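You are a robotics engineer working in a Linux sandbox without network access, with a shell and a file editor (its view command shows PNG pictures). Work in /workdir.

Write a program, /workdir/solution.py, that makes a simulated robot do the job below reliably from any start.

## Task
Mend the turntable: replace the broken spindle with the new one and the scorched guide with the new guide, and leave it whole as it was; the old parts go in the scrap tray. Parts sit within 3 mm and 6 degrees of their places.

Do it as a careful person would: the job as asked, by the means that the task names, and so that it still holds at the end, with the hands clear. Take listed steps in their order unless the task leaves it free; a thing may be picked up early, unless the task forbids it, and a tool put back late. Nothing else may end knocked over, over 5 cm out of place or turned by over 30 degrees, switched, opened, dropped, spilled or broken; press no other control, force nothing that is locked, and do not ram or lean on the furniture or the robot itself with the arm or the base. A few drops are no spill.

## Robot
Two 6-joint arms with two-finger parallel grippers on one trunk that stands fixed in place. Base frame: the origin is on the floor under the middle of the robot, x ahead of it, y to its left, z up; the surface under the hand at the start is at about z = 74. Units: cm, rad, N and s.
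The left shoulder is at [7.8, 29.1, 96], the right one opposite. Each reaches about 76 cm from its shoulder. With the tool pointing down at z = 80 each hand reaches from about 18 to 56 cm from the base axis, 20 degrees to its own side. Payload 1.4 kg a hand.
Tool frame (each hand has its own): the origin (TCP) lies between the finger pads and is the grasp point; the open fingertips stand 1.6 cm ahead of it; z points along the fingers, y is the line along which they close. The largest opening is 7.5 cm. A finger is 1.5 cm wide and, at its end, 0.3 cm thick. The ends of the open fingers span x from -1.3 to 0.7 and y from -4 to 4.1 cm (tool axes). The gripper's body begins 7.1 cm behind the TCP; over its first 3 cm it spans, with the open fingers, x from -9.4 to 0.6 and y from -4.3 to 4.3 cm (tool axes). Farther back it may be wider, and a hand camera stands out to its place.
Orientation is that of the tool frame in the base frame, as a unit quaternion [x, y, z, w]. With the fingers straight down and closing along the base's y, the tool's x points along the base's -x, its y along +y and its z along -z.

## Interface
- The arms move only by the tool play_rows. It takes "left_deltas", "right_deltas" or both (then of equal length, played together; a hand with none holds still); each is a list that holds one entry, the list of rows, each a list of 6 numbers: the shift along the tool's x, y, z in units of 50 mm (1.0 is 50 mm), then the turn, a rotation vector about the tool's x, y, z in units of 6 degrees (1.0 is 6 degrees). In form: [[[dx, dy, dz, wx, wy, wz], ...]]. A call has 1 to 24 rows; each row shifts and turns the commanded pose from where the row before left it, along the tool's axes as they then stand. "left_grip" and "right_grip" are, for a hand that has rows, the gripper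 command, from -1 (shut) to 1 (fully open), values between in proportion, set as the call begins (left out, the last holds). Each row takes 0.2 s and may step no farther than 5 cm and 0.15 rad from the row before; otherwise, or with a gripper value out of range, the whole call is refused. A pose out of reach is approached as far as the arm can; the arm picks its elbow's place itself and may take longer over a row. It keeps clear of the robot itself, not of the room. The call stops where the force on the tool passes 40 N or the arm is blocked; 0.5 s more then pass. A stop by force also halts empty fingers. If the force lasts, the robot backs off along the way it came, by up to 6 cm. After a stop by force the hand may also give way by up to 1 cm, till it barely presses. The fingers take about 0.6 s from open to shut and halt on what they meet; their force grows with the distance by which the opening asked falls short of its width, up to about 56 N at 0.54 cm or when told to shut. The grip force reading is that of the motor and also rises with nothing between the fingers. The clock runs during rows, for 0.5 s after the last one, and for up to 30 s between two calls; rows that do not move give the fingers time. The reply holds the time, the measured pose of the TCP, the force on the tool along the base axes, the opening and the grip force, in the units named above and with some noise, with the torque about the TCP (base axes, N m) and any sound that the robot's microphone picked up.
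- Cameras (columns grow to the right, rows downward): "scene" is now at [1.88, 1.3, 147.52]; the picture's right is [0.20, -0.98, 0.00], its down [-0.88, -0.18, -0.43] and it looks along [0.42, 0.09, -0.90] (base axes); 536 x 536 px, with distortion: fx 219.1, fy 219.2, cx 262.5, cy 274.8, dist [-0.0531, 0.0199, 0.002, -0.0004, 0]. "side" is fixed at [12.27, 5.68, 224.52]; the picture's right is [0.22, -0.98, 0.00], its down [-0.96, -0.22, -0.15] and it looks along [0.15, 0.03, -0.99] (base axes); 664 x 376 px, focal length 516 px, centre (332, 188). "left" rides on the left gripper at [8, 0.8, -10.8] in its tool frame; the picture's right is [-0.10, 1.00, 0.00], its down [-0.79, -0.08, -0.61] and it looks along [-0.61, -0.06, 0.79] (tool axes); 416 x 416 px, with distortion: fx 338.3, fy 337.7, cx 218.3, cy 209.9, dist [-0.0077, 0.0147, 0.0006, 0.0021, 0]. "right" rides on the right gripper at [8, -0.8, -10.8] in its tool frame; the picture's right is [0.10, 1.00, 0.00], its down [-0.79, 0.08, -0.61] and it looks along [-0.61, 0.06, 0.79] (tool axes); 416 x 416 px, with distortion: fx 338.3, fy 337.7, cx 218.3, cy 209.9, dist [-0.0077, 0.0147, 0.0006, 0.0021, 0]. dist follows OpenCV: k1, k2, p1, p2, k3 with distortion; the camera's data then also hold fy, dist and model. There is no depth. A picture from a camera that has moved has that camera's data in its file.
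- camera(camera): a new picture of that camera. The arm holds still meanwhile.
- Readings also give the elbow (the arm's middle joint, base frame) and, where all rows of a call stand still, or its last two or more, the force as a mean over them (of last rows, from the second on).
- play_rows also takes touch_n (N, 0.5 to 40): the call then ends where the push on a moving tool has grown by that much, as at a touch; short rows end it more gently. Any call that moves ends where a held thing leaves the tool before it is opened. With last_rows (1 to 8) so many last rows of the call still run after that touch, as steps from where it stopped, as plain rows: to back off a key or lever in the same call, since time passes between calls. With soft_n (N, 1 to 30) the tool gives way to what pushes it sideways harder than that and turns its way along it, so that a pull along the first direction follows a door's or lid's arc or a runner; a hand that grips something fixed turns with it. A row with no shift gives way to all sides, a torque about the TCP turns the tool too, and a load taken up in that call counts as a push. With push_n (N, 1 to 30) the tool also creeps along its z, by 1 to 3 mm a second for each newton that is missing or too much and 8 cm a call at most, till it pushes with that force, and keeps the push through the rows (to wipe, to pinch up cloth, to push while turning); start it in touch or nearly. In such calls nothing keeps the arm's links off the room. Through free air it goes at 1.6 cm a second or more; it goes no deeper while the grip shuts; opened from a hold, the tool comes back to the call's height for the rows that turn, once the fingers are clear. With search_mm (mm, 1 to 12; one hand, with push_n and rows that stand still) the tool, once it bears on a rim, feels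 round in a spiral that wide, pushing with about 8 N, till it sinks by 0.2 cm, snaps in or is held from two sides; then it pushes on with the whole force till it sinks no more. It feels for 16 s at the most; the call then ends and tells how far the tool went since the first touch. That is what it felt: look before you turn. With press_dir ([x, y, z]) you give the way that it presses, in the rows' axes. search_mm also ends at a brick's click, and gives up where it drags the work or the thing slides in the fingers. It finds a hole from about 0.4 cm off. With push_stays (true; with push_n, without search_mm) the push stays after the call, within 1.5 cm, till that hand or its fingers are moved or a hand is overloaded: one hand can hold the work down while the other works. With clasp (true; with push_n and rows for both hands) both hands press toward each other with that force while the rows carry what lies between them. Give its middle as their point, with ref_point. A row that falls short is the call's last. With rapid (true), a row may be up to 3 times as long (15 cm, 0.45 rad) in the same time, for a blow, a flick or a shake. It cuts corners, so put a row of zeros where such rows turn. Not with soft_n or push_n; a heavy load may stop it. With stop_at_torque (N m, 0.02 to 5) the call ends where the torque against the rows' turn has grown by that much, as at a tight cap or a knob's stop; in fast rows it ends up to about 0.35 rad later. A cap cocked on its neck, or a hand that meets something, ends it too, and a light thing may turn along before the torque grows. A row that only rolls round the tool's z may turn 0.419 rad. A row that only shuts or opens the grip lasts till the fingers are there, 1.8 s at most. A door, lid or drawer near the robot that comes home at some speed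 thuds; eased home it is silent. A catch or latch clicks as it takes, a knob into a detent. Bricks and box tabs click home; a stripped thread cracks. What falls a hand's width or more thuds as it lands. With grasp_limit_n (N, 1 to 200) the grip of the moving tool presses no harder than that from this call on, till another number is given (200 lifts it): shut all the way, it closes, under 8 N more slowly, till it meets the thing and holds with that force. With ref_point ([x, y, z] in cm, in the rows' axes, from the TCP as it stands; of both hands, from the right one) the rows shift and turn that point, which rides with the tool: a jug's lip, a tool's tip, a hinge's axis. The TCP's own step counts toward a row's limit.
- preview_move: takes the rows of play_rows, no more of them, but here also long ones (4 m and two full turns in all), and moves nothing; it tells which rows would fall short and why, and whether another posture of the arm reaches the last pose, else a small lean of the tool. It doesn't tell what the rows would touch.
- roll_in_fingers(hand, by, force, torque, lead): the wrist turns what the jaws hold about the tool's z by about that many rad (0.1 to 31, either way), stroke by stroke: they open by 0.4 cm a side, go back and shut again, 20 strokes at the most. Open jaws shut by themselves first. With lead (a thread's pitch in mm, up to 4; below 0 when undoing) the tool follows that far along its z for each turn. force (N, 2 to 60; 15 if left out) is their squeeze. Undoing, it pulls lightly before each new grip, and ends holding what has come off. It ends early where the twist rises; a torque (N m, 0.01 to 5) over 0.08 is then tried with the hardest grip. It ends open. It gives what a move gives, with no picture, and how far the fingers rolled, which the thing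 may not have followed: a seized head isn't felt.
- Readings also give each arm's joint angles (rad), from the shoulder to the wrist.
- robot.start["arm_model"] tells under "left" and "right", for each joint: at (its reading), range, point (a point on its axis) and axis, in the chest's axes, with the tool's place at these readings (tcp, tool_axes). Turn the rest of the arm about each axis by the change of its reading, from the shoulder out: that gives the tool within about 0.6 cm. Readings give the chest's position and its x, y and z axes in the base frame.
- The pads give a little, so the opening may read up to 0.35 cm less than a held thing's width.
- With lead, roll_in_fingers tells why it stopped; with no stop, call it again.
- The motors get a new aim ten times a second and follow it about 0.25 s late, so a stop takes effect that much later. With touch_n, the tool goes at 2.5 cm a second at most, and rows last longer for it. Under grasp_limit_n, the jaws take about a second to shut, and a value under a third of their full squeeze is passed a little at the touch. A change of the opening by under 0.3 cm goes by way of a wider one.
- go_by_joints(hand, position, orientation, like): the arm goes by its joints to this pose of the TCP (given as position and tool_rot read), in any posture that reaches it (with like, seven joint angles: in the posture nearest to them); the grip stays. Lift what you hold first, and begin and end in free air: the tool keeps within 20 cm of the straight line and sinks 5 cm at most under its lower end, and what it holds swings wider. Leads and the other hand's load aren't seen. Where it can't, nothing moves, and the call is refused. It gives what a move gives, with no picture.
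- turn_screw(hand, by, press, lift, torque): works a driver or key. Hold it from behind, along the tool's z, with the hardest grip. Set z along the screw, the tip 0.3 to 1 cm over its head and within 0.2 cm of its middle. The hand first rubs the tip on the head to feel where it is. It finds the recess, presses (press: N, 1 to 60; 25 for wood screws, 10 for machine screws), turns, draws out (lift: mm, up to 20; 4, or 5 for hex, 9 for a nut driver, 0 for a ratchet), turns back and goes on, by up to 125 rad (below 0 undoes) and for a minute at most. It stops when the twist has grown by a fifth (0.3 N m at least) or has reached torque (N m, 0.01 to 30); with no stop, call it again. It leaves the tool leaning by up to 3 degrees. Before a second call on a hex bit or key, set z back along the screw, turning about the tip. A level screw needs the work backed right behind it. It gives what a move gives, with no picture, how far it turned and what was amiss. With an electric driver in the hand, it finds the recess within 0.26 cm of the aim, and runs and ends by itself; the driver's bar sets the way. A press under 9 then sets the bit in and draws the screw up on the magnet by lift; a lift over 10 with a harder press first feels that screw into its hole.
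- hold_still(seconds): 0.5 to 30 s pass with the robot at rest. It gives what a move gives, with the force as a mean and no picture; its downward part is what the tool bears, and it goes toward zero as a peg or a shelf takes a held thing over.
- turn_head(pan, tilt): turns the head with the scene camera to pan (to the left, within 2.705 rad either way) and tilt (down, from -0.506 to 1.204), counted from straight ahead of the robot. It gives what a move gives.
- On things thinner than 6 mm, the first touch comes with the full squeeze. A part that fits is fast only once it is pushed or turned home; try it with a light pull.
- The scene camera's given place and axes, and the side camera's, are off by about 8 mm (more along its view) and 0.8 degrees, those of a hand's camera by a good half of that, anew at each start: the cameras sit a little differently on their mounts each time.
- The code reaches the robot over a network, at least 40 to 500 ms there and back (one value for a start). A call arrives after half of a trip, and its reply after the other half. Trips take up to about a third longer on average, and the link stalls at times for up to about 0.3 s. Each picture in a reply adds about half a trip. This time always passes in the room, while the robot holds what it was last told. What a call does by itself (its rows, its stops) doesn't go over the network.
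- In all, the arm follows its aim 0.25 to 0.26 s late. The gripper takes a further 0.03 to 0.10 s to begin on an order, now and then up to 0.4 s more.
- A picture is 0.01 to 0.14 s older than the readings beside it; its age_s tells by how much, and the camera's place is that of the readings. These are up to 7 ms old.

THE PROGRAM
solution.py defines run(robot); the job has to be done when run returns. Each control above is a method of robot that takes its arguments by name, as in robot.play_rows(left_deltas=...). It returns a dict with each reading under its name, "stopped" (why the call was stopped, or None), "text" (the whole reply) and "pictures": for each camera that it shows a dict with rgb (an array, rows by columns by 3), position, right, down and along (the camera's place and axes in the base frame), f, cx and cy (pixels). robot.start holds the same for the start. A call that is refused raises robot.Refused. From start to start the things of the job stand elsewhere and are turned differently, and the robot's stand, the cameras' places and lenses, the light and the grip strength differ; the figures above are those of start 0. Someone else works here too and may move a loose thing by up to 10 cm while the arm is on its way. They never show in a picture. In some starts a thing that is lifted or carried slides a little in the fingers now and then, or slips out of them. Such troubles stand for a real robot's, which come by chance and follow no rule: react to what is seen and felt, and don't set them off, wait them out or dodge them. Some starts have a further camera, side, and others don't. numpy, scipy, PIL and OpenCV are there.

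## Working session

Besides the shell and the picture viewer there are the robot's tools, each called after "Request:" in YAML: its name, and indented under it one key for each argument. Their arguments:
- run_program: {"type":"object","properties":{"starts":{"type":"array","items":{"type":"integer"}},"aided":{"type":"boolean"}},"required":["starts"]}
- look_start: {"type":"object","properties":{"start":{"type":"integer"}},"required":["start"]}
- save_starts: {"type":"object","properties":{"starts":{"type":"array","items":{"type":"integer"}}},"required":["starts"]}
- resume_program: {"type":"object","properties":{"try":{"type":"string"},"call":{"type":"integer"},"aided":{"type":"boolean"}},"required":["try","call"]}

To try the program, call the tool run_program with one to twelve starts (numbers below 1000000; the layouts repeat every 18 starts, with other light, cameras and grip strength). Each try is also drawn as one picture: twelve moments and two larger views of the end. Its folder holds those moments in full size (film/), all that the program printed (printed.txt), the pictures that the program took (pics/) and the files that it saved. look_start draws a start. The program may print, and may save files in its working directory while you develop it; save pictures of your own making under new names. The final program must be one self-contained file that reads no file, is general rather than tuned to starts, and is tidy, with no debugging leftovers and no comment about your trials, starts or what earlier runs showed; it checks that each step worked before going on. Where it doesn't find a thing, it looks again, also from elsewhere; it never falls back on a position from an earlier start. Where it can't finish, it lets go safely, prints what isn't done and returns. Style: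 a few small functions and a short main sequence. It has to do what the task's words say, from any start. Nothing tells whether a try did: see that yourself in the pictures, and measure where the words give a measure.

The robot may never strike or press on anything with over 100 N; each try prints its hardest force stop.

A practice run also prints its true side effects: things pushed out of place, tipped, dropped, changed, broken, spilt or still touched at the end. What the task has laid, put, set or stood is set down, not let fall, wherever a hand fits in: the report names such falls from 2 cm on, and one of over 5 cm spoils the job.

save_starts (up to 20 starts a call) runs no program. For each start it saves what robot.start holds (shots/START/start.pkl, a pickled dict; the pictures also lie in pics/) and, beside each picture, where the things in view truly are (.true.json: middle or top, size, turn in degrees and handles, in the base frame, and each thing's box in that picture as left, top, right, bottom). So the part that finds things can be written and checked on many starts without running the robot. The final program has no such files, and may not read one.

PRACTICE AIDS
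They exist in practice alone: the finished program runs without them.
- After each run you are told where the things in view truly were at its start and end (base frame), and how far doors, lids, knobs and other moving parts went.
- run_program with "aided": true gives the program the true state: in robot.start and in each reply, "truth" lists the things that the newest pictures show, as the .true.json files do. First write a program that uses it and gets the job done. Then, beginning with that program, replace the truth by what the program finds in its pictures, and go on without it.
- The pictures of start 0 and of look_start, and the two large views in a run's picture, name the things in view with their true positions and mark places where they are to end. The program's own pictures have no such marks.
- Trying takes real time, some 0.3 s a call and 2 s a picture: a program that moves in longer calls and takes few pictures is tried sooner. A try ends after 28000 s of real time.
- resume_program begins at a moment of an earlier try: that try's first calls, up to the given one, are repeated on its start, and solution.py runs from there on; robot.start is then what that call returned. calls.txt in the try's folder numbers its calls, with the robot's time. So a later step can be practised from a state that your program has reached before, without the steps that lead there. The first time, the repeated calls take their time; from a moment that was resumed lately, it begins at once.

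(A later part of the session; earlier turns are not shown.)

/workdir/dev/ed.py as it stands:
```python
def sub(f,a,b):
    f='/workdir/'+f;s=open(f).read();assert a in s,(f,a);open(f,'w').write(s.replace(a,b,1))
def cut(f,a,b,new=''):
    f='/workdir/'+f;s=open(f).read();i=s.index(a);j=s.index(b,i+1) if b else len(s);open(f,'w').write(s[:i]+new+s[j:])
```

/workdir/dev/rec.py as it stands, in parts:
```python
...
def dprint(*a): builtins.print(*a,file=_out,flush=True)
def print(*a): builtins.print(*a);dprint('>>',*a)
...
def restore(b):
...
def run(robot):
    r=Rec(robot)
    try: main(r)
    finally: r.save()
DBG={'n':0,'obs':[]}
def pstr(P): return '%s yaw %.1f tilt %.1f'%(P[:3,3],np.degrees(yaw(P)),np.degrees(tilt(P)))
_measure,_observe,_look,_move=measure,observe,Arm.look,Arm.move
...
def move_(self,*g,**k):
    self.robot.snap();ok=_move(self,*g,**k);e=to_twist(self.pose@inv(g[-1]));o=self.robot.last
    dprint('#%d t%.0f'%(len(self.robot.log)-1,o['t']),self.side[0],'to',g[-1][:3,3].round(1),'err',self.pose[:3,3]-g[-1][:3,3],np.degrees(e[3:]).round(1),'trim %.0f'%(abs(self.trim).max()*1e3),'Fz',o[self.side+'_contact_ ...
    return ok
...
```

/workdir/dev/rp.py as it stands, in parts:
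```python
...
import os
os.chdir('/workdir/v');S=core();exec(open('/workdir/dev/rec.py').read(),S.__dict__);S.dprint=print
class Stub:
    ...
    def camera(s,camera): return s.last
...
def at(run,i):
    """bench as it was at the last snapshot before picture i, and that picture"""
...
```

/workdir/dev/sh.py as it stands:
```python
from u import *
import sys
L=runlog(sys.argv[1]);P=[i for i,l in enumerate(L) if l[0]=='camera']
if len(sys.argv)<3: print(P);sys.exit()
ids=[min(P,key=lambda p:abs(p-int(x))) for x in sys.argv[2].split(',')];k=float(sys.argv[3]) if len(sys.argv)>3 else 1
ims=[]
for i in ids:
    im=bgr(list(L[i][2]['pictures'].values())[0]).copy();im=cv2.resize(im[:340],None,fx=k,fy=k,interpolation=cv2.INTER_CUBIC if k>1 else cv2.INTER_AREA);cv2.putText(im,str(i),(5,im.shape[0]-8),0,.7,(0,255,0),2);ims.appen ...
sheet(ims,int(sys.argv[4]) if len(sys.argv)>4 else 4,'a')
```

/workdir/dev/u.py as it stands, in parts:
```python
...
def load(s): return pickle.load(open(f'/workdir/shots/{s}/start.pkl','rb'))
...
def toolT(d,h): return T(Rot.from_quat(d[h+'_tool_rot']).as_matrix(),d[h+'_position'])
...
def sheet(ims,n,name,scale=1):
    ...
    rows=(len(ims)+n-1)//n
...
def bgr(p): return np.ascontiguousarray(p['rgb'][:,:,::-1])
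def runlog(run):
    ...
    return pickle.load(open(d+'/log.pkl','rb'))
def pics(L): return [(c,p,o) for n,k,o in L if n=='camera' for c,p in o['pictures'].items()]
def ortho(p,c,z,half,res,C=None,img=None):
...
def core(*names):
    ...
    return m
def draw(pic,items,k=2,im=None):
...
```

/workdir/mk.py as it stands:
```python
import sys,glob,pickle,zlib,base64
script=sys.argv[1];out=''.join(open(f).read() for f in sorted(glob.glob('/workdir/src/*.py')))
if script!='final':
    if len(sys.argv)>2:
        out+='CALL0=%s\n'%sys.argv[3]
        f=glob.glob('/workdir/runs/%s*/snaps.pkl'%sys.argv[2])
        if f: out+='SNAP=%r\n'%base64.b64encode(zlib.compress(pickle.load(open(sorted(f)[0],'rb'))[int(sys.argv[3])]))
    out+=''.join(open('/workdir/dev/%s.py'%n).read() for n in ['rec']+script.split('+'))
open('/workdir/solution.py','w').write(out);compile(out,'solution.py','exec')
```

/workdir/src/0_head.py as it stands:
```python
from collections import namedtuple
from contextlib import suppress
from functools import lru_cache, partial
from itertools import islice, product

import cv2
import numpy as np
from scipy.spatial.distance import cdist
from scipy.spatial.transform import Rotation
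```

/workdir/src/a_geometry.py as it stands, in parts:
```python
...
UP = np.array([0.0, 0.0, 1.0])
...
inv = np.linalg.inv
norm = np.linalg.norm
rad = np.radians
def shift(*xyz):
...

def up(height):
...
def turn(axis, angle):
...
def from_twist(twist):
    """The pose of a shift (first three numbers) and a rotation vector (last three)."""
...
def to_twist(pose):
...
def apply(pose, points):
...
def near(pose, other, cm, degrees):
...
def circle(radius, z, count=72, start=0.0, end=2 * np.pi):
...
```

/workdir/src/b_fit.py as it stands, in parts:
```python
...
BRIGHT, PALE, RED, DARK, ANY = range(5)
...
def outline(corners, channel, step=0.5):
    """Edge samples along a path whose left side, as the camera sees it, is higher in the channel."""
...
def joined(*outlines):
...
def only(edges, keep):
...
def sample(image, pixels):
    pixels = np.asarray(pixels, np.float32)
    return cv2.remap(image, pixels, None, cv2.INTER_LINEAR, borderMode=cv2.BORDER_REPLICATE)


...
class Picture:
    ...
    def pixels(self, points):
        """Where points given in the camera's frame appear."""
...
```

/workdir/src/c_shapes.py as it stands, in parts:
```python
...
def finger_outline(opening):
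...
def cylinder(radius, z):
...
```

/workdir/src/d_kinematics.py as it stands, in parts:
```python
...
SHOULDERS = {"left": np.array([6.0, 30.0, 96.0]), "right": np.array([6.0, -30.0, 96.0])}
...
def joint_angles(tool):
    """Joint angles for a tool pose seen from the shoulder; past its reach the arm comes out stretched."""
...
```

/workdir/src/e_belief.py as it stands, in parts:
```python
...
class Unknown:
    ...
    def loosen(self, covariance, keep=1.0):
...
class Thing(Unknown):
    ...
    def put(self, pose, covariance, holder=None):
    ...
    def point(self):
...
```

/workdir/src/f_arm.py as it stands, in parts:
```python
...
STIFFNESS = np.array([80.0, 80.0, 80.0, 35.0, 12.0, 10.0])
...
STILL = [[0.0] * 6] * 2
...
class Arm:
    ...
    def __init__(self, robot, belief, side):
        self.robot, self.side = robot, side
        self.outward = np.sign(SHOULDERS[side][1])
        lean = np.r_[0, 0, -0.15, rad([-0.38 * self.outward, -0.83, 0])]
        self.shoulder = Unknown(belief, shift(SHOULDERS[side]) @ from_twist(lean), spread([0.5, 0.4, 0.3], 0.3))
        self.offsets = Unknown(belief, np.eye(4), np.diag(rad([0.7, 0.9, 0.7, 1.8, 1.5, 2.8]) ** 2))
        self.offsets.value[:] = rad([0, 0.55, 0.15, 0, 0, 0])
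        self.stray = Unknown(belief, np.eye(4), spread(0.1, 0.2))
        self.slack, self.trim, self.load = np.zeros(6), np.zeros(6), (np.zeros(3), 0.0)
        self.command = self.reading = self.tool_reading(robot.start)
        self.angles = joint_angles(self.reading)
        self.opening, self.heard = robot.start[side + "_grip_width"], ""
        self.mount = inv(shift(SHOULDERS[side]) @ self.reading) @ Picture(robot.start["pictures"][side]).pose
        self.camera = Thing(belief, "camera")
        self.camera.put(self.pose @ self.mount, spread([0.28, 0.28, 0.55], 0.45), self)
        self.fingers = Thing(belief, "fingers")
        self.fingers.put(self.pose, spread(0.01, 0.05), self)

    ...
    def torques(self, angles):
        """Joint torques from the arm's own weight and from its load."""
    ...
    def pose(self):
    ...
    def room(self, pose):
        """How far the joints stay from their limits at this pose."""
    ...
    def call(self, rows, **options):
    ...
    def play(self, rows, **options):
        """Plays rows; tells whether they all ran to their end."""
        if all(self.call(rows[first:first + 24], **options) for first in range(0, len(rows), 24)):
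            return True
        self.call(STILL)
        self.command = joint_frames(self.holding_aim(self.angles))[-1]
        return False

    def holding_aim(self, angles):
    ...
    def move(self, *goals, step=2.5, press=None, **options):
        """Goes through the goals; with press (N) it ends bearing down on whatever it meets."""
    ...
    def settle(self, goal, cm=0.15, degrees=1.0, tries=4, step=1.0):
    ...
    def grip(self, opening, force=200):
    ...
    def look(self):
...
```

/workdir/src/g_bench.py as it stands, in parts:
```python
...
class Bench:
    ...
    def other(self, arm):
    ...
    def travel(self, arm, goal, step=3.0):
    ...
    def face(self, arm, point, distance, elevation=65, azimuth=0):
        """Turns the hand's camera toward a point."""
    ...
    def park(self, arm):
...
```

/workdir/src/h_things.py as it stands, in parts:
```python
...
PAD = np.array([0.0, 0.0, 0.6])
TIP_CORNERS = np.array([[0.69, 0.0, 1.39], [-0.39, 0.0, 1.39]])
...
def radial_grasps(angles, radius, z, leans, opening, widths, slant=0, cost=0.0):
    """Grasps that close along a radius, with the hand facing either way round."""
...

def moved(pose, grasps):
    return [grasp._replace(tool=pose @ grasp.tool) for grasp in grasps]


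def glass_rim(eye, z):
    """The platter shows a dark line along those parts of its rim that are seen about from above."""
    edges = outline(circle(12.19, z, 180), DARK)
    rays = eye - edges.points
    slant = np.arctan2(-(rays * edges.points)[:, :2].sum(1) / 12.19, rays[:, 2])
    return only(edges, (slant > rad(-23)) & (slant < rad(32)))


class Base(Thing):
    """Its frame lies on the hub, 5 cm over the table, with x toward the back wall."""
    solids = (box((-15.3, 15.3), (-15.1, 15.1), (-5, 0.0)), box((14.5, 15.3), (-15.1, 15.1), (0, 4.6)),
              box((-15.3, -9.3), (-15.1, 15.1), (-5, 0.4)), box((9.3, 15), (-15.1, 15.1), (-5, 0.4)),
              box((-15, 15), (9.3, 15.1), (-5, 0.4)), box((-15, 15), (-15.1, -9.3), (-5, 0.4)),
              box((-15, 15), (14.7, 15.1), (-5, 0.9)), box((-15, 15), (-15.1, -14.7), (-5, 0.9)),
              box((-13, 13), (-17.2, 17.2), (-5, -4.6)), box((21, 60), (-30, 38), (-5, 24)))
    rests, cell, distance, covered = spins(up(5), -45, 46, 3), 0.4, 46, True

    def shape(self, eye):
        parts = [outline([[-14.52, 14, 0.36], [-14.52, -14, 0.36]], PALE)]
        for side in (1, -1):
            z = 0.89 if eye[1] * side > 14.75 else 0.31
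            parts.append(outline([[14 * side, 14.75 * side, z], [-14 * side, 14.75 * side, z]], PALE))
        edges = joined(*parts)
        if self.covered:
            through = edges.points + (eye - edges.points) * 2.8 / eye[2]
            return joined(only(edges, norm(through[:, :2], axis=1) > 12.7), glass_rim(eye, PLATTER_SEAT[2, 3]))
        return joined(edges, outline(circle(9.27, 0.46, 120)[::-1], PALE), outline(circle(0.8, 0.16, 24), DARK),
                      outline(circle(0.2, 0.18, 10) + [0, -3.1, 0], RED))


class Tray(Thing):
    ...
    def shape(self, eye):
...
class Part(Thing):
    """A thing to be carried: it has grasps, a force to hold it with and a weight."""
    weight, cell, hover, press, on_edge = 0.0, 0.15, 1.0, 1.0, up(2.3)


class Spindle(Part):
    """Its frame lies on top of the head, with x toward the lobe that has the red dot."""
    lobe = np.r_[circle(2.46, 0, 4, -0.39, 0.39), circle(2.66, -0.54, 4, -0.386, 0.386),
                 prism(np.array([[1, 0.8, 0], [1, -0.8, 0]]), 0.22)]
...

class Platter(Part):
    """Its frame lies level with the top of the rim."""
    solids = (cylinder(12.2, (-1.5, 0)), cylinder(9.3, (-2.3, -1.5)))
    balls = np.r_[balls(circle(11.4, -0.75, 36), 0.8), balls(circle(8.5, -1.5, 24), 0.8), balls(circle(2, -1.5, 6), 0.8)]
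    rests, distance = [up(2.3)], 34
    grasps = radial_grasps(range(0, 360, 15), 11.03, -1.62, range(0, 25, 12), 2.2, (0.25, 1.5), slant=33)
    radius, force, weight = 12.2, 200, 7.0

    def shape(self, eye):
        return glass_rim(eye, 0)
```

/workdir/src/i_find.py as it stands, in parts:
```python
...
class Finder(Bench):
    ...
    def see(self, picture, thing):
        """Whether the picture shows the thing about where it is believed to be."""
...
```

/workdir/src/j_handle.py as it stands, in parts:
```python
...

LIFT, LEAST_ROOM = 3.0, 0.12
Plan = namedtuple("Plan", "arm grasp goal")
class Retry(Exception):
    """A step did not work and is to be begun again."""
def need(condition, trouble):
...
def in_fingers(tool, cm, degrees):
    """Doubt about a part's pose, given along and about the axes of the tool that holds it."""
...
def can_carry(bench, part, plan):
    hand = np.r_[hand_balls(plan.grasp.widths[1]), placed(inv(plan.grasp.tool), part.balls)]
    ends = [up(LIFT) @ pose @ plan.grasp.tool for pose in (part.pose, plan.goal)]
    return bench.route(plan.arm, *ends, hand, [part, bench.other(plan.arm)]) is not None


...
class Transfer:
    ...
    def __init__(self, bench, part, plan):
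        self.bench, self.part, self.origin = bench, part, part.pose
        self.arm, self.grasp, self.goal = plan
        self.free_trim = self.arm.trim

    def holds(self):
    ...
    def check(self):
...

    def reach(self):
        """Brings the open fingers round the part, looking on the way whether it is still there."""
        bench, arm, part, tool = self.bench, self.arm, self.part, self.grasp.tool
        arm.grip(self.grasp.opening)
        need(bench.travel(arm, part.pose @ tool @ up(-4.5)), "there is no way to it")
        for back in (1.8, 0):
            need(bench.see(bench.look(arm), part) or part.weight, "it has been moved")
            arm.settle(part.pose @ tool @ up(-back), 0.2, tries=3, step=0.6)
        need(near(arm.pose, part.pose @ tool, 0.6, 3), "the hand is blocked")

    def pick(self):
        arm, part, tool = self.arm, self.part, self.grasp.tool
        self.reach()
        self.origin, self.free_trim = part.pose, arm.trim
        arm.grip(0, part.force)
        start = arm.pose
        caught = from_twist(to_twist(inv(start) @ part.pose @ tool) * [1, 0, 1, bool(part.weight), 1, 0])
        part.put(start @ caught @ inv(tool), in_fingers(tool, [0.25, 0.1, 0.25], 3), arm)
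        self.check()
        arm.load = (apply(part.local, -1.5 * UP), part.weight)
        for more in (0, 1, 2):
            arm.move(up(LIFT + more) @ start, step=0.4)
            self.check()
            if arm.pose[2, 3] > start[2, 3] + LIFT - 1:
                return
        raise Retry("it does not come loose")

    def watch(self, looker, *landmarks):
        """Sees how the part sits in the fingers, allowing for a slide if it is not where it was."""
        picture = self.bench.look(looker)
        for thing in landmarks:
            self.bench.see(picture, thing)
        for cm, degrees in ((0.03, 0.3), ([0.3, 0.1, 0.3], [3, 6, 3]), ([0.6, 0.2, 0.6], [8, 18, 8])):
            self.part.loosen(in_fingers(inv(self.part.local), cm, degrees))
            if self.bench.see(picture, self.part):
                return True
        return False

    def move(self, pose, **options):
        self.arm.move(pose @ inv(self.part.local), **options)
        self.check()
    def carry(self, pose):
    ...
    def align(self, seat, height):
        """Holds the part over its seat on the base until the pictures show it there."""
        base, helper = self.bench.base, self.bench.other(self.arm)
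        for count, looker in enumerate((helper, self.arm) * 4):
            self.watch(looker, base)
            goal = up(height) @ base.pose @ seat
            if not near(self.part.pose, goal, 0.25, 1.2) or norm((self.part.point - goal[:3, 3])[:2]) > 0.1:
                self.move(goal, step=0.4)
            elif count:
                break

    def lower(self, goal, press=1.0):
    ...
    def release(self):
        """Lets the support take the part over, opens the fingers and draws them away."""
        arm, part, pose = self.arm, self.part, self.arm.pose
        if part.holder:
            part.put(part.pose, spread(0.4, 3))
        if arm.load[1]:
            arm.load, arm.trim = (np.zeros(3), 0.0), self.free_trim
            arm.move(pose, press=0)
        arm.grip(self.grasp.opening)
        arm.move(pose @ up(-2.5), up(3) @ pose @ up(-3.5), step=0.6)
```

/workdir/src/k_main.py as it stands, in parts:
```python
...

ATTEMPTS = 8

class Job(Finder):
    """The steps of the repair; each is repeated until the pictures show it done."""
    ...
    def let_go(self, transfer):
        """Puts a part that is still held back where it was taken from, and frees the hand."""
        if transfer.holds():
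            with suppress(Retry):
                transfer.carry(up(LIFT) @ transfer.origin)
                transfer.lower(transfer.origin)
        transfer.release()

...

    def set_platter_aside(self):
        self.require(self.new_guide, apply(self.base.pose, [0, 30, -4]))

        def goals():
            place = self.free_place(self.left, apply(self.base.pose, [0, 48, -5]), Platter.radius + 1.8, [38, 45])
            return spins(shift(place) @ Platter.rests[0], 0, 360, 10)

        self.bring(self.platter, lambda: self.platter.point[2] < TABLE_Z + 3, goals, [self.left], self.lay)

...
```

```bash
cd /workdir; cat > dev/y7.py <<'E'
def tr(r,a,*n): a.look();[dprint('    TRUE',len(r.log)-1,t['name'],t['centre'],'yaw',t['yaw'],'tilt',t['tilt'],t['foot_top_z']) for t in r.last['truth'] if t['name'] in n]
def main(r):
    b=Job(r);restore(b);L,R=b.left,b.right;P=b.platter
    def rep():
        T=inv(P.pose)@L.pose;w=L.opening;f=lambda p:'(%.2f %.2f)'%(np.hypot(*p[:2]),p[2])
        dprint('  t',r.last['t'],'w',w,'F',r.last['left_gripper_force'],'slant %.1f'%np.degrees(np.arcsin(abs(T[2,1]))),[f(min(apply(T,TIP_CORNERS+[0,s*w/2,0]),key=lambda p:p[2])) for s in (1,-1)]);tr(r,L,P.name)
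    for ang,rr,z,slant,fs in ((120,11.03,-1.62,33,(200,)),(120,11.03,-1.62,33,(6,200)),(120,11.2,-1.3,33,(200,))):
        tool=max(radial_grasps([ang],rr,z,[12],0,0,slant),key=lambda g:L.room(P.pose@g.tool)).tool;dprint('==',ang,rr,z,slant)
        L.grip(2.2);b.travel(L,P.pose@tool@up(-4));L.settle(P.pose@tool@up(-1.8),.15);L.settle(P.pose@tool,.15,step=.5);rep()
        for f in fs: L.grip(0,f);rep()
        L.grip(2.2);L.move(P.pose@tool@up(-4));tr(r,L,P.name)
E
python mk.py y7 027_start4 34
```

```text
(no output)
```

Request:
resume_program:
  try: "027_start4"
  call: 34
  aided: true

```text
start 4: the program ran to its end; ended at 127 s after 37 calls; force stops 0; side effects: none; picture: runs/029_start4/film.png
truly, at the start (base frame, cm): new guide middle [52.1, 22.5, 74.7], turned -71.0 degrees; glass platter middle [48.0, -7.0, 81.1], turned -90.0 degrees; new spindle middle [31.6, -26.2, 75.4], turned -121.0 degrees; scrap top [54.5, -39.0, 74.4], turned -90.0 degrees; drilled block middle [36.5, -32.0, 74.8], turned -90.0 degrees; third new guide wheel middle [44.2, 24.1, 74.7], turned to -0.0 degrees (shut 0.0, open 360.0); scrap tray middle [54.5, -39.0, 75.5], turned -90.0 degrees; first new guide wheel middle [54.6, 14.9, 74.7], turned to -0.0 degrees (shut 0.0, open 360.0)
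truly, at the end (base frame, cm): new guide middle [52.1, 22.5, 74.7], turned -71.0 degrees; glass platter middle [48.2, -7.1, 81.1], turned -91.0 degrees; new spindle middle [31.6, -26.2, 75.4], turned -121.0 degrees; scrap top [54.5, -39.0, 74.4], turned -90.0 degrees; first new guide wheel middle [54.6, 14.9, 74.7], turned to -0.0 degrees (shut 0.0, open 360.0); drilled block middle [36.5, -32.0, 74.8], turned -90.0 degrees; second new guide wheel middle [57.4, 28.5, 74.7], turned to -0.0 degrees (shut 0.0, open 360.0); scrap tray middle [54.5, -39.0, 75.5], turned -90.0 degrees; leaflet middle [81.6, 0.1, 87.3], turned -84.0 degrees
truly, parts that move: third new guide wheel turns from 0 (shut) to 360 (open) degrees: -0 at the start, -0 to -0 on the way, -0 at the end; first new guide wheel turns from 0 (shut) to 360 (open) degrees: -0 at the start, -0 to -0 on the way, -0 at the end; second new guide wheel turns from 0 (shut) to 360 (open) degrees: -0 at the start, -0 to -0 on the way, -0 at the end
```

```bash
cd /workdir; grep -v "^#" runs/029_start4/dbg.txt; cd dev; python sh.py 029
```

```text
== 120 11.03 -1.62 33
  t 83.2 w 2.23 F 0.0 slant 33.0 ['(11.88 -2.18)', '(10.01 -0.96)']
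    TRUE 42 glass platter [48.0, -7.0, 81.1] yaw -90.0 tilt 0 [79.9, 82.2]
  t 89.2 w 1.44 F 52.7 slant 34.3 ['(11.09 -1.63)', '(9.90 -0.82)']
    TRUE 44 glass platter [48.4, -7.4, 81.2] yaw -91.0 tilt 2 [79.6, 82.8]
    TRUE 47 glass platter [48.4, -7.3, 81.1] yaw -91.0 tilt 0 [79.9, 82.2]
== 120 11.03 -1.62 33
  t 101.9 w 2.16 F 0.1 slant 33.3 ['(11.98 -2.12)', '(10.18 -0.93)']
    TRUE 53 glass platter [48.4, -7.3, 81.1] yaw -91.0 tilt 0 [79.9, 82.2]
  t 108.0 w 1.08 F 19.0 slant 33.5 ['(11.43 -1.74)', '(10.53 -1.14)']
    TRUE 55 glass platter [48.4, -7.3, 81.1] yaw -91.0 tilt 0 [79.9, 82.3]
  t 109.2 w 1.01 F 52.4 slant 33.6 ['(11.37 -1.69)', '(10.53 -1.13)']
    TRUE 57 glass platter [48.4, -7.3, 81.1] yaw -91.0 tilt 0 [79.8, 82.3]
    TRUE 60 glass platter [48.3, -7.3, 81.1] yaw -91.0 tilt 0 [79.9, 82.2]
== 120 11.2 -1.3 33
  t 121.6 w 2.23 F 0.0 slant 33.0 ['(12.24 -1.90)', '(10.37 -0.68)']
    TRUE 66 glass platter [48.3, -7.3, 81.1] yaw -91.0 tilt 0 [79.9, 82.2]
  t 123.0 w 0.54 F 53.1 slant 32.2 ['(11.84 -1.64)', '(11.39 -1.35)']
    TRUE 68 glass platter [48.2, -7.0, 81.3] yaw -91.0 tilt 2 [79.4, 83.2]
    TRUE 71 glass platter [48.2, -7.1, 81.1] yaw -91.0 tilt 0 [79.9, 82.2]
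[42, 44, 47, 53, 55, 57, 60, 66, 68, 71]
```

```bash
cd /workdir/dev; python - <<'E'
from u import *
L=runlog('029')
sheet([bgr(L[i][2]['pictures']['left'])[60:300,90:330] for i in (42,44,55,66,68,71)],3,'a',1.7)
for i in (43,54,56,67): print(L[i][2]['text'][:90].replace('\n',' '),L[i][2]['left_ft_torque'],L[i][2]['left_mean force'],L[i][2]['stopped'],[k for k in L[i][2] if k not in L[41][2]])
E
```

```text
t: 89.2 left_position: [42.72, 1.92, 82.61] left_tool_rot: [-0.241, 0.915, -0.246, 0.209]  [-0.44, -0.23, -0.01] [1.13, 0.64, 0.8] None ['left_mean force', 'right_mean force']
t: 108.0 left_position: [42.34, 2.19, 82.4] left_tool_rot: [-0.242, 0.917, -0.24, 0.206] l [-0.19, -0.06, 0.06] [-1.88, 1.41, 0.05] None ['left_mean force', 'right_mean force']
t: 109.2 left_position: [42.35, 2.19, 82.43] left_tool_rot: [-0.242, 0.917, -0.241, 0.205] [-0.3, -0.13, 0.03] [-1.9, 1.82, 0.76] None ['left_mean force', 'right_mean force']
t: 123.0 left_position: [41.98, 2.72, 82.35] left_tool_rot: [-0.235, 0.922, -0.229, 0.204] [0.32, -0.1, -0.02] [-1.85, 0.89, -0.07] None ['left_mean force', 'right_mean force']
```

View /workdir/v/a.png

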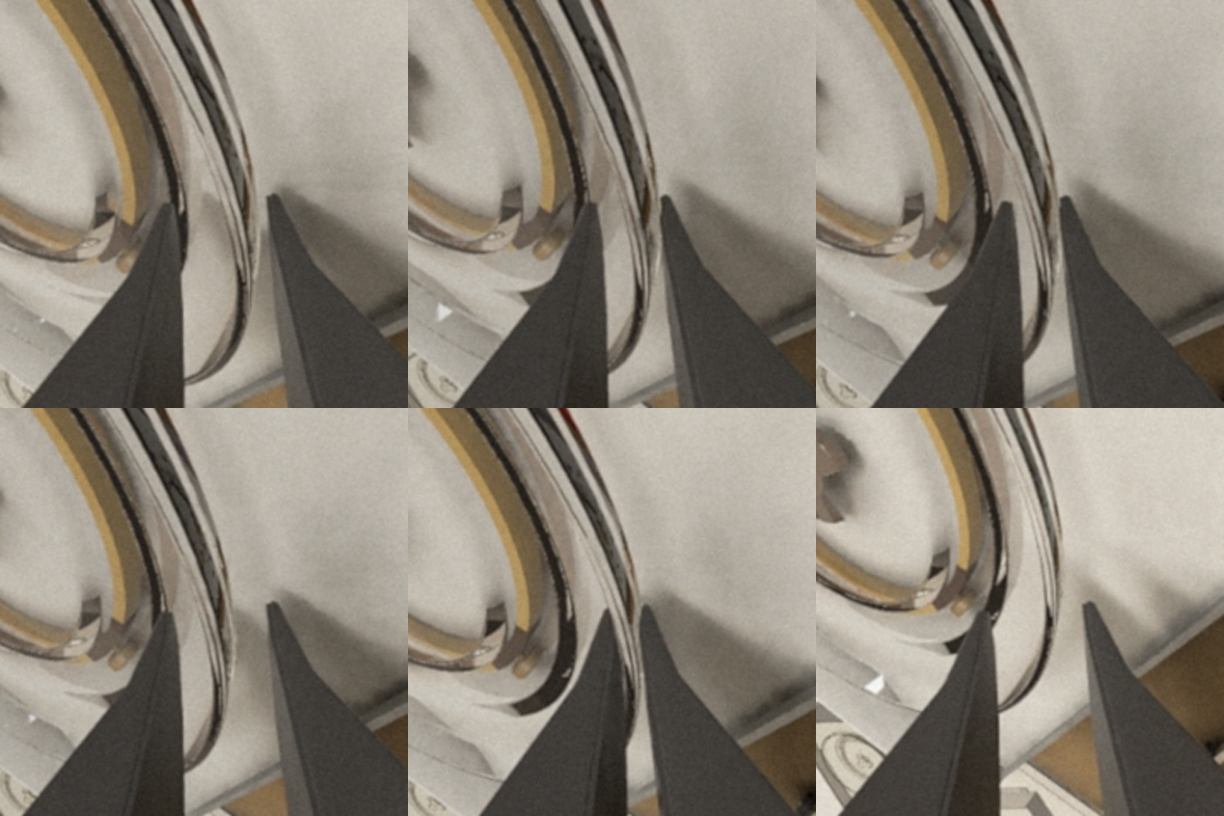

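```bash
cd /workdir/dev; cat > t.py <<'E'
from rp import *
ims=[]
for run,i in (('027_start4',36),('029_start4',42),('027_start8',41)):
    b,a,p=at(run,i);P=b.platter;C=inv(a.camera.pose)
    items=[(C@P.pose,S.circle(12.19,0,200),(0,255,0)),(C@P.pose,S.circle(9.27,-2.81,100),(255,0,0)),(C@a.pose,S.finger_outline(a.opening).points[::3],(0,0,255))]
    ims.append(draw(p,items,1.3)[:400,60:480])
    eye=inv(C@P.pose)[:3,3];print(eye,a.camera.value)
sheet(ims,3,'a')
E
python t.py
```

```text
[-18.92  11.37  10.25] [-0.07 -0.17  0.54  0.01 -0.    0.  ]
[-16.95   9.67   6.48] [-0.07 -0.17  0.54  0.01 -0.    0.  ]
[-17.71  10.26   8.31] [-0.46  0.19  0.56  0.   -0.01 -0.01]
```

View /workdir/v/a.png

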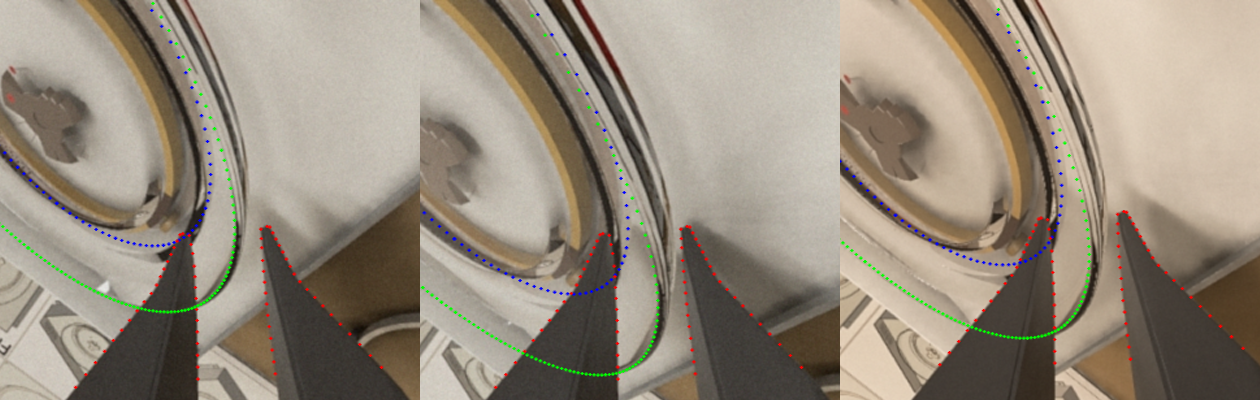

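```bash
cd /workdir/dev; python pl1.py
```

```text
-55 68 edge 0.34 iqr 0.16 rise 0.47 min at 0.14
-50 163 edge 0.36 iqr 0.20 rise 0.58 min at 0.12
-45 275 edge 0.38 iqr 0.25 rise 0.52 min at 0.24
-40 379 edge 0.38 iqr 0.26 rise 0.40 min at 0.26
-35 583 edge 0.36 iqr 0.22 rise 0.31 min at 0.22
-30 679 edge 0.28 iqr 0.26 rise 0.27 min at 0.22
-25 707 edge 0.06 iqr 0.20 rise 0.39 min at -0.06
-20 655 edge 0.12 iqr 0.18 rise 0.51 min at 0.00
-15 738 edge 0.20 iqr 0.18 rise 0.55 min at 0.06
-10 673 edge 0.24 iqr 0.16 rise 0.51 min at 0.08
-5 714 edge 0.28 iqr 0.18 rise 0.46 min at 0.10
0 716 edge 0.30 iqr 0.22 rise 0.48 min at 0.14
5 580 edge 0.32 iqr 0.20 rise 0.52 min at 0.16
10 557 edge 0.36 iqr 0.22 rise 0.53 min at 0.22
15 560 edge 0.40 iqr 0.21 rise 0.49 min at 0.26
20 582 edge 0.42 iqr 0.24 rise 0.38 min at 0.26
25 594 edge 0.46 iqr 0.24 rise 0.21 min at 0.28
30 678 edge 0.44 iqr 0.22 rise 0.14 min at 0.30
35 702 edge 0.42 iqr 0.20 rise 0.14 min at 0.32
40 667 edge 0.44 iqr 0.20 rise 0.14 min at 0.36
45 688 edge 0.44 iqr 0.22 rise 0.11 min at 0.38
50 594 edge 0.48 iqr 0.28 rise 0.09 min at 0.40
55 369 edge 0.48 iqr 0.30 rise 0.09 min at 0.40
60 162 edge 0.43 iqr 0.42 rise 0.06 min at 0.70
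65 67 edge 0.40 iqr 0.32 rise 0.04 min at 0.86[ WARN:0@3.667] global loadsave.cpp:1063 imwrite_ Unsupported depth image for selected encoder is fallbacked to CV_8U.
```

View /workdir/v/a.png

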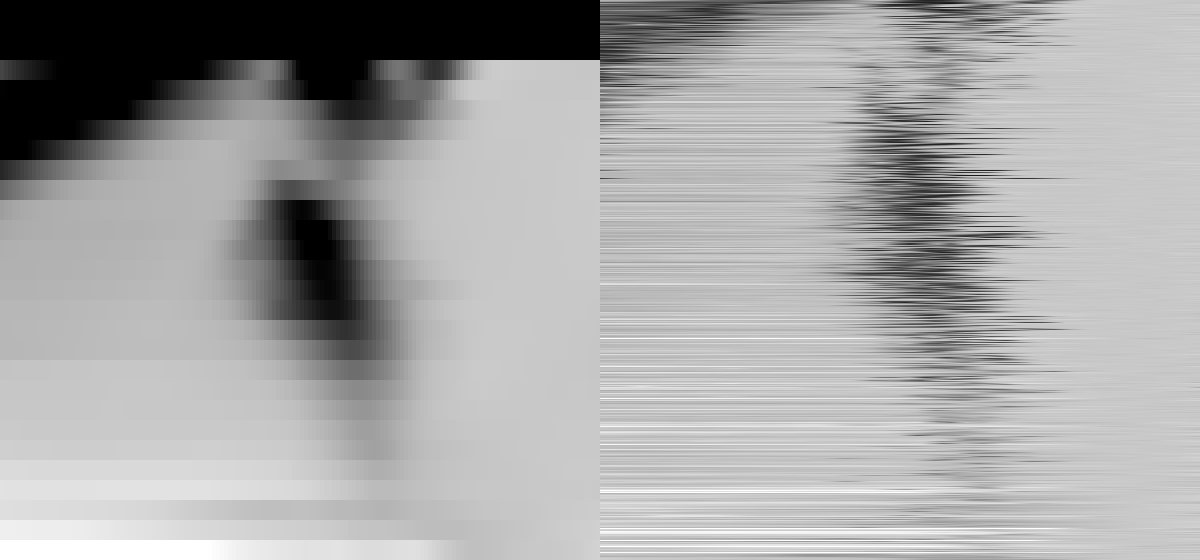

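```bash
cd /workdir/dev; cat > e.py <<'E'
from ed import *
cut('src/h_things.py','def glass_rim','class Base','''def glass_rim(eye, z):
    """Dark lines show along the platter's rim where it is seen from above, and along its foot from close by."""
    def line(radius, depth, slants, reach):
        edges = outline(circle(radius, z - depth, 180), DARK)
        rays = eye - edges.points
        slant = np.degrees(np.arctan2(-(rays * edges.points)[:, :2].sum(1) / radius, rays[:, 2]))
        return only(edges, (slant > slants[0]) & (slant < slants[1]) & (norm(rays, axis=1) < reach))

    return joined(line(12.19, 0, (-23, 32), np.inf), line(11.55, 1.64, (-80, -32), 28))


''')
sub('src/h_things.py','11.03, -1.62, range(0, 25, 12), 2.2, (0.25, 1.5), slant=33','11.35, -1.33, range(0, 25, 12), 2.4, (0.2, 0.95), slant=30')
sub('src/b_fit.py','''    pixels = np.asarray(pixels, np.float32)
    return cv2.remap(image, pixels,''','''    if not pixels.size:
        return np.zeros(pixels.shape[:2] + image.shape[2:], np.float32)
    return cv2.remap(image, pixels.astype(np.float32),''')
E
python e.py; cat > t.py <<'E'
from rp import *
ims=[]
for run,i in (('027_start4',36),('027_start8',41),('027_start4',42),('027_start4',46),('024_start4',43),('027_start8',45)):
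    b,a,p=at(run,i);P=b.platter;print(S.pstr(P.pose))
    if P.holder: P.loosen(S.in_fingers(inv(P.local),.2,[8,3,3]))
    b.see(p,P);f=S.DBG['m'][0].pose
    ims.append(draw(p,[(f,P.shape(inv(f)[:3,3]).points,(0,255,0))],1)[:330])
sheet(ims,3,'a')
E
python t.py
```

```text
[47.7  -7.29 82.3 ] yaw 0.5 tilt 0.1
   pic 36 l glass platter OK 0.97/30 chi 2 [47.65 -7.24 82.29] yaw 0.5 tilt 0.1 TRUE [48.0, -7.0, 81.1] -90.0 0
[37.98 -7.59 82.3 ] yaw -1.3 tilt 0.2
   pic 41 l glass platter OK 0.83/24 chi 2 [38.   -7.53 82.3 ] yaw -1.3 tilt 0.2 TRUE [38.0, -7.0, 81.1] -90.0 0
[47.63 -7.64 86.08] yaw 1.5 tilt 2.8
   pic 42 l glass platter NO 0.20/4 chi 1 [47.63 -7.64 86.08] yaw 1.5 tilt 2.8 TRUE [48.0, -7.4, 82.5] -89.0 13
[43.82 47.01 80.  ] yaw -0.5 tilt 3.0
   pic 46 l glass platter NO 0.21/4 chi 1 [43.82 47.01 80.  ] yaw -0.5 tilt 3.0 TRUE [44.7, 47.4, 77.1] -89.0 13
[46.92 -6.52 84.53] yaw 0.6 tilt 3.9
   pic 43 l glass platter NO 1.00/16 chi 3 [46.92 -6.52 84.53] yaw 0.6 tilt 3.9 TRUE [47.4, -6.6, 84.1] -88.0 2
[37.84 -8.06 86.03] yaw -0.9 tilt 2.7
   pic 45 l glass platter NO 0.67/12 chi 1 [37.84 -8.06 86.03] yaw -0.9 tilt 2.7 TRUE [37.9, -7.7, 82.4] -90.0 13
```

View /workdir/v/a.png

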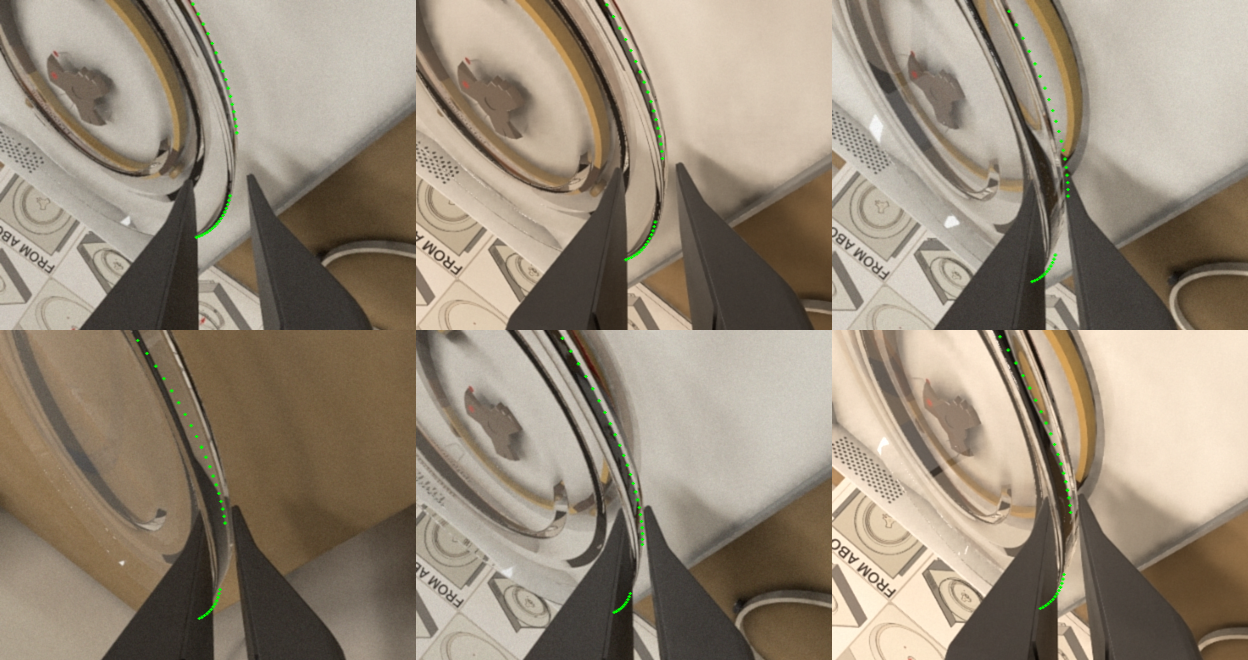

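```bash
cd /workdir/dev; cat > e.py <<'E'
from ed import *
cut('src/h_things.py','def glass_rim','class Base','''def glass_rim(eye, z, channel=DARK):
    """The platter shows a dark line along those parts of its rim that are seen about from above."""
    edges = outline(circle(12.19, z, 180), channel)
    rays = eye - edges.points
    slant = np.arctan2(-(rays * edges.points)[:, :2].sum(1) / 12.19, rays[:, 2])
    return only(edges, (slant > rad(-23)) & (slant < rad(32)))


''')
cut('src/h_things.py','class Platter',None,'''class Platter(Part):
    """Its frame lies level with the top of the rim. Its balls reach lower than it does, as it may droop."""
    solids = (cylinder(12.2, (-1.2, 0)), cylinder(11.6, (-2.3, -1.2)))
    balls = np.r_[balls(circle(11.0, -1.4, 36), 1.4), balls(circle(8.2, -2.1, 24), 1.4), balls(circle(2, -1.7, 6), 1.4)]
    rests, distance = [up(2.3)], 34
    grasps = radial_grasps(range(0, 360, 15), 11.35, -1.33, range(0, 25, 12), 2.4, (0.2, 0.95), slant=30)
    radius, force, weight, lift = 12.2, 200, 7.0, 4.2

    def shapes(self):
        return self.shape, partial(self.shape, channel=ANY)

    def shape(self, eye, channel=DARK):
        return glass_rim(eye, 0, channel)

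    def droop(self, opening):
        """The sloping rim wedges between the fingers: the wider they stay, the lower its far side hangs."""
        return rad(37) * (opening - 0.5)
''')
sub('src/h_things.py','''on_edge = 0.0, 0.15, 1.0, 1.0, up(2.3)
''','''on_edge = 0.0, 0.15, 1.0, 1.0, up(2.3)
    lift = 3.0

    def droop(self, opening):
        return 0.0
''')
sub('src/j_handle.py','LIFT, LEAST_ROOM = 3.0, 0.12','LEAST_ROOM = 0.12')
sub('src/j_handle.py','up(LIFT) @ pose','up(part.lift) @ pose')
cut('src/j_handle.py','    def reach','    def move','''    def reach(self):
        """Brings the open fingers round the part, looking on the way whether it is still there."""
        bench, arm, part, tool = self.bench, self.arm, self.part, self.grasp.tool
        arm.grip(self.grasp.opening)
        need(bench.travel(arm, part.pose @ tool @ up(-4.5)), "there is no way to it")
        for back in (1.8, 0):
            need(arm not in self.watchers or bench.see(bench.look(arm), part), "it has been moved")
            arm.settle(part.pose @ tool @ up(-back), 0.2, tries=3, step=0.6)
        need(near(arm.pose, part.pose @ tool, 0.6, 3), "the hand is blocked")

    def pick(self):
        arm, part, tool = self.arm, self.part, self.grasp.tool
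        self.reach()
        self.origin, self.free_trim = part.pose, arm.trim
        arm.grip(0, part.force)
        start = arm.pose
        caught = from_twist(to_twist(inv(start) @ part.pose @ tool) * [1, 0, 1, 0, 1, 0])
        part.put(start @ caught @ inv(tool), in_fingers(tool, [0.25, 0.1, 0.25], 3), arm)
        self.check()
        arm.load = (apply(part.local, -1.5 * UP), part.weight)
        for height in (0.6 * part.lift,) * bool(part.weight) + tuple(part.lift + np.arange(3)):
            outward = np.sign(tool[:2, 1] @ tool[:2, 3])
            part.anchor = caught @ shift(PAD) @ turn("x", -outward * part.droop(arm.opening)) @ shift(-PAD) @ inv(tool)
            self.move(up(height) @ self.origin, step=0.4)
            if height >= part.lift and part.point[2] > self.origin[2, 3] + part.lift - 1:
                return
        raise Retry("it does not come loose")

    def watch(self, looker, *landmarks):
        """Sees how the part sits in the fingers, allowing for a slide if it is not where it was."""
        picture = self.bench.look(looker)
        for thing in landmarks:
            self.bench.see(picture, thing)
        for cm, degrees in ((0.03, 0.3), ([0.3, 0.1, 0.3], [3, 6, 3]), ([0.6, 0.2, 0.6], [8, 18, 8])):
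            self.part.loosen(in_fingers(inv(self.part.local), cm, degrees))
            if self.bench.see(picture, self.part):
                return True
        return False

''')
sub('src/j_handle.py','''        self.free_trim = self.arm.trim
''','''        self.helper, self.free_trim = bench.other(self.arm), self.arm.trim
        self.watchers = [self.helper] if part is bench.platter else [self.arm, self.helper]
''')
cut('src/j_handle.py','        base, helper = self.bench.base','            goal = up(height)','''        base = self.bench.base
        for count, looker in enumerate(islice(cycle(self.watchers[::-1]), 8)):
            self.watch(looker, base)
''')
sub('src/0_head.py','import islice','import cycle, islice')
cut('src/k_main.py','    def lay','    def set_platter','''    def take(self, transfer):
        """Picks the part up and carries it to above its goal."""
        part, watcher = transfer.part, transfer.watchers[0]
        self.park(transfer.helper)
        transfer.pick()
        if watcher is transfer.arm or any(self.face(watcher, part.point, *view) for view in ((38, 58), (60, 45))):
            transfer.watch(watcher, *[self.base] * (watcher is transfer.helper))
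        transfer.carry(up(part.lift) @ transfer.goal)

    def lay(self, transfer):
        self.take(transfer)
        if transfer.arm in transfer.watchers:
            transfer.watch(transfer.arm)
        transfer.move(up(1.2) @ transfer.goal, step=0.5)
        transfer.lower(transfer.goal)
        transfer.release()

    def fit(self, seat, transfer):
        part = transfer.part
        self.take(transfer)
        self.face(transfer.helper, part.point - 2 * UP, part.distance + 4, 58)
        transfer.align(seat, part.hover)
        transfer.lower(self.base.pose @ seat, part.press)
        need(near(part.pose, self.base.pose @ seat, 0.7, 8), "it does not go home")
        transfer.release()

''')
sub('src/k_main.py','up(LIFT) @ transfer.origin','up(transfer.part.lift) @ transfer.origin')
sub('src/k_main.py','ATTEMPTS = 8','ATTEMPTS = 4')
cut('src/j_handle.py','        if arm.load[1]:','        arm.grip(self.grasp.opening)\n        arm.move(pose @','''        if arm.load[1]:
            arm.load, arm.trim = (np.zeros(3), 0.0), self.free_trim
            arm.move(pose, press=0)
''')
sub('dev/rec.py','''    try: main(r)
''','''    try: main(r)
    except Exception as e:
        import traceback;dprint(traceback.format_exc());print('EXC',repr(e)[:200])
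''')
E
python e.py; cat > t.py <<'E'
from u import *
S=core()
for g in S.Platter.grasps[1:5:3]:
    tool=g.tool;o=np.sign(tool[:2,1]@tool[:2,3]);print((tool@S.shift(S.PAD)@S.turn('x',-o*.1)@S.shift(-S.PAD)@inv(tool))[:3,3])
L=runlog('027_start8')
for i in (46,47,48): print(L[i][2]['stopped'],L[i][2]['left_position'],L[i][2]['left_tool_rot'])
E
python t.py
```

```text
[ 0.006  0.212 -1.157]
[ 0.006 -0.212 -1.157]
stopped in row 10 (left hand): the held thing left the tool; the commanded pose is now the measured one [33.53, 9.07, 88.13] [-0.252, 0.898, -0.318, 0.17]
None [33.67, 9.1, 88.16] [-0.256, 0.897, -0.317, 0.172]
None [32.65, 10.76, 85.47] [-0.273, 0.913, -0.26, 0.156]
```

```bash
cd /workdir/dev; cat > t.py <<'E'
from u import *
S=core()
L=runlog('027_start8')
for i0 in (0,46,47):
  T=toolT(L[i0][2],'left');print(i0)
  for i in range(i0+1,66 if i0 else 46):
    n,k,o=L[i]
    if 'left_deltas' in k:
        for r in k['left_deltas'][0]: T=T@S.from_twist(np.r_[np.array(r[:3])*5,np.array(r[3:])*S.rad(6)])
        f=lambda T:S.joint_angles(S.shift(-S.SHOULDERS['left'])@T)
        if i>29: print(' ',i,toolT(o,'left')[:3,3].round(),((f(T)-f(toolT(o,'left')))*1e3).round())
E
python t.py
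```

```text
0
  30 [ 28.  36. 100.] [-0.  1.  0.  2.  3.  5.]
  32 [ 25.  42. 100.] [ 0.  1. -3. -3.  1. -0.]
  34 [ 31.  42. 103.] [-3.  1. -2.  2.  3. -2.]
  37 [ 31.  42. 103.] [-2.  2. -3.  2.  4. -2.]
  38 [30.  4. 86.] [  2.   3. -10.  -2.  -2.   4.]
  40 [31.  3. 84.] [ 3.  1. -5. -3.  5.  5.]
  42 [32.  3. 82.] [ 5. -2. -4. -3.  3.  2.]
  43 [33.  2. 82.] [ 1. -0. -4. 15. -1. 10.]
  44 [32.  2. 86.] [  -1.  -31.  -24. -101.   10.  -10.]
46
  47 [34.  9. 88.] [ 0. -0.  1.  1.  7.  7.]
  48 [33. 11. 85.] [ 3.  0. 25. 30.  2. 32.]
  49 [33. 11. 85.] [ 6.  0. 26. 28.  9. 33.]
  50 [31. 12. 91.] [  7. -15.   8.  18.  13.  15.]
  51 [ 37.   5. 101.] [-13. -47.  58. -26.   7.  47.]
  52 [ 38.   5. 101.] [ -9. -32.  49. -14.   6.  13.]
  54 [ 29.  35. 100.] [ 11. -11.  17.  -9. -15.   7.]
  55 [ 28.  36. 100.] [ 10.   7.  -0.   6. -16.  30.]
  57 [ 25.  43. 101.] [  5.   3. -13.  -1.  -4.  26.]
  59 [ 31.  43. 103.] [ -2.  14. -12.   3.  -1.  21.]
  61 [ 31.  43. 103.] [ -2.  15. -13.   4.  -2.  21.]
  62 [31.  7. 84.] [  4. -11.  18.   2.  16.  25.]
  64 [33.  6. 83.] [ -5. -10.  18. -17.  18.  15.]
  65 [33.  5. 83.] [ -8. -22.  20. -18.  21.   8.]
47
  48 [33. 11. 85.] [ 3.  0. 24. 30. -4. 24.]
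  49 [33. 11. 85.] [ 5. -0. 24. 27.  3. 25.]
  50 [31. 12. 91.] [  6. -14.   7.  17.   7.   6.]
  51 [ 37.   5. 101.] [-10. -42.  49. -23.   5.  41.]
  52 [ 38.   5. 101.] [ -6. -27.  40. -10.   4.   7.]
  54 [ 29.  35. 100.] [ 12. -15.  19.  -7. -17.  -2.]
  55 [ 28.  36. 100.] [ 10.   2.   2.   8. -17.  21.]
  57 [ 25.  43. 101.] [ 8. -4. -9.  2. -5. 20.]
  59 [ 31.  43. 103.] [ 0.  7. -7.  4. -3. 14.]
  61 [ 31.  43. 103.] [-0.  9. -9.  6. -4. 14.]
  62 [31.  7. 84.] [  5. -10.  15.   2.  11.  18.]
  64 [33.  6. 83.] [ -3.  -9.  14. -17.  13.   8.]
  65 [33.  5. 83.] [ -6. -20.  16. -17.  16.   1.]
```

```bash
cd /workdir/dev; cat > e.py <<'E'
from ed import *
sub('src/f_arm.py','''        self.call(STILL)
''','''        self.call(STILL)
        if self.opening < 0.1 or not self.load[1]:
            self.load, self.trim = NO_LOAD, np.zeros(6)
''')
sub('src/f_arm.py','np.zeros(6), (np.zeros(3), 0.0)','np.zeros(6), NO_LOAD')
sub('src/f_arm.py','STILL = ','NO_LOAD = (np.zeros(3), 0.0)\nSTILL = ')
sub('src/j_handle.py','(np.zeros(3), 0.0), self.free_trim','NO_LOAD, self.free_trim')
sub('dev/rec.py',"o.get('heard') or '')","o.get('heard') or '',*([(1e3*x).round().astype(int) for x in (joint_angles(self.command)-self.angles,-self.torques(self.angles)[1]/STIFFNESS)] if self.load[1] else []))")
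E
python e.py; python mock.py 4; cd ..; python mk.py z0
```

```text
4 11s calls 113 pics 48 rows 1222 | gp:l o2 1.22/32 0.50/32 | bs:r o6 0.59/12 0.50/12 | ns:r o6 0.62/12 0.59/12 | sg:r o2 0.55/12 0.81/12 | ng:l o2 1.02/24 0.63/24 | gp:l o2 0.50/32 1.22/32
```

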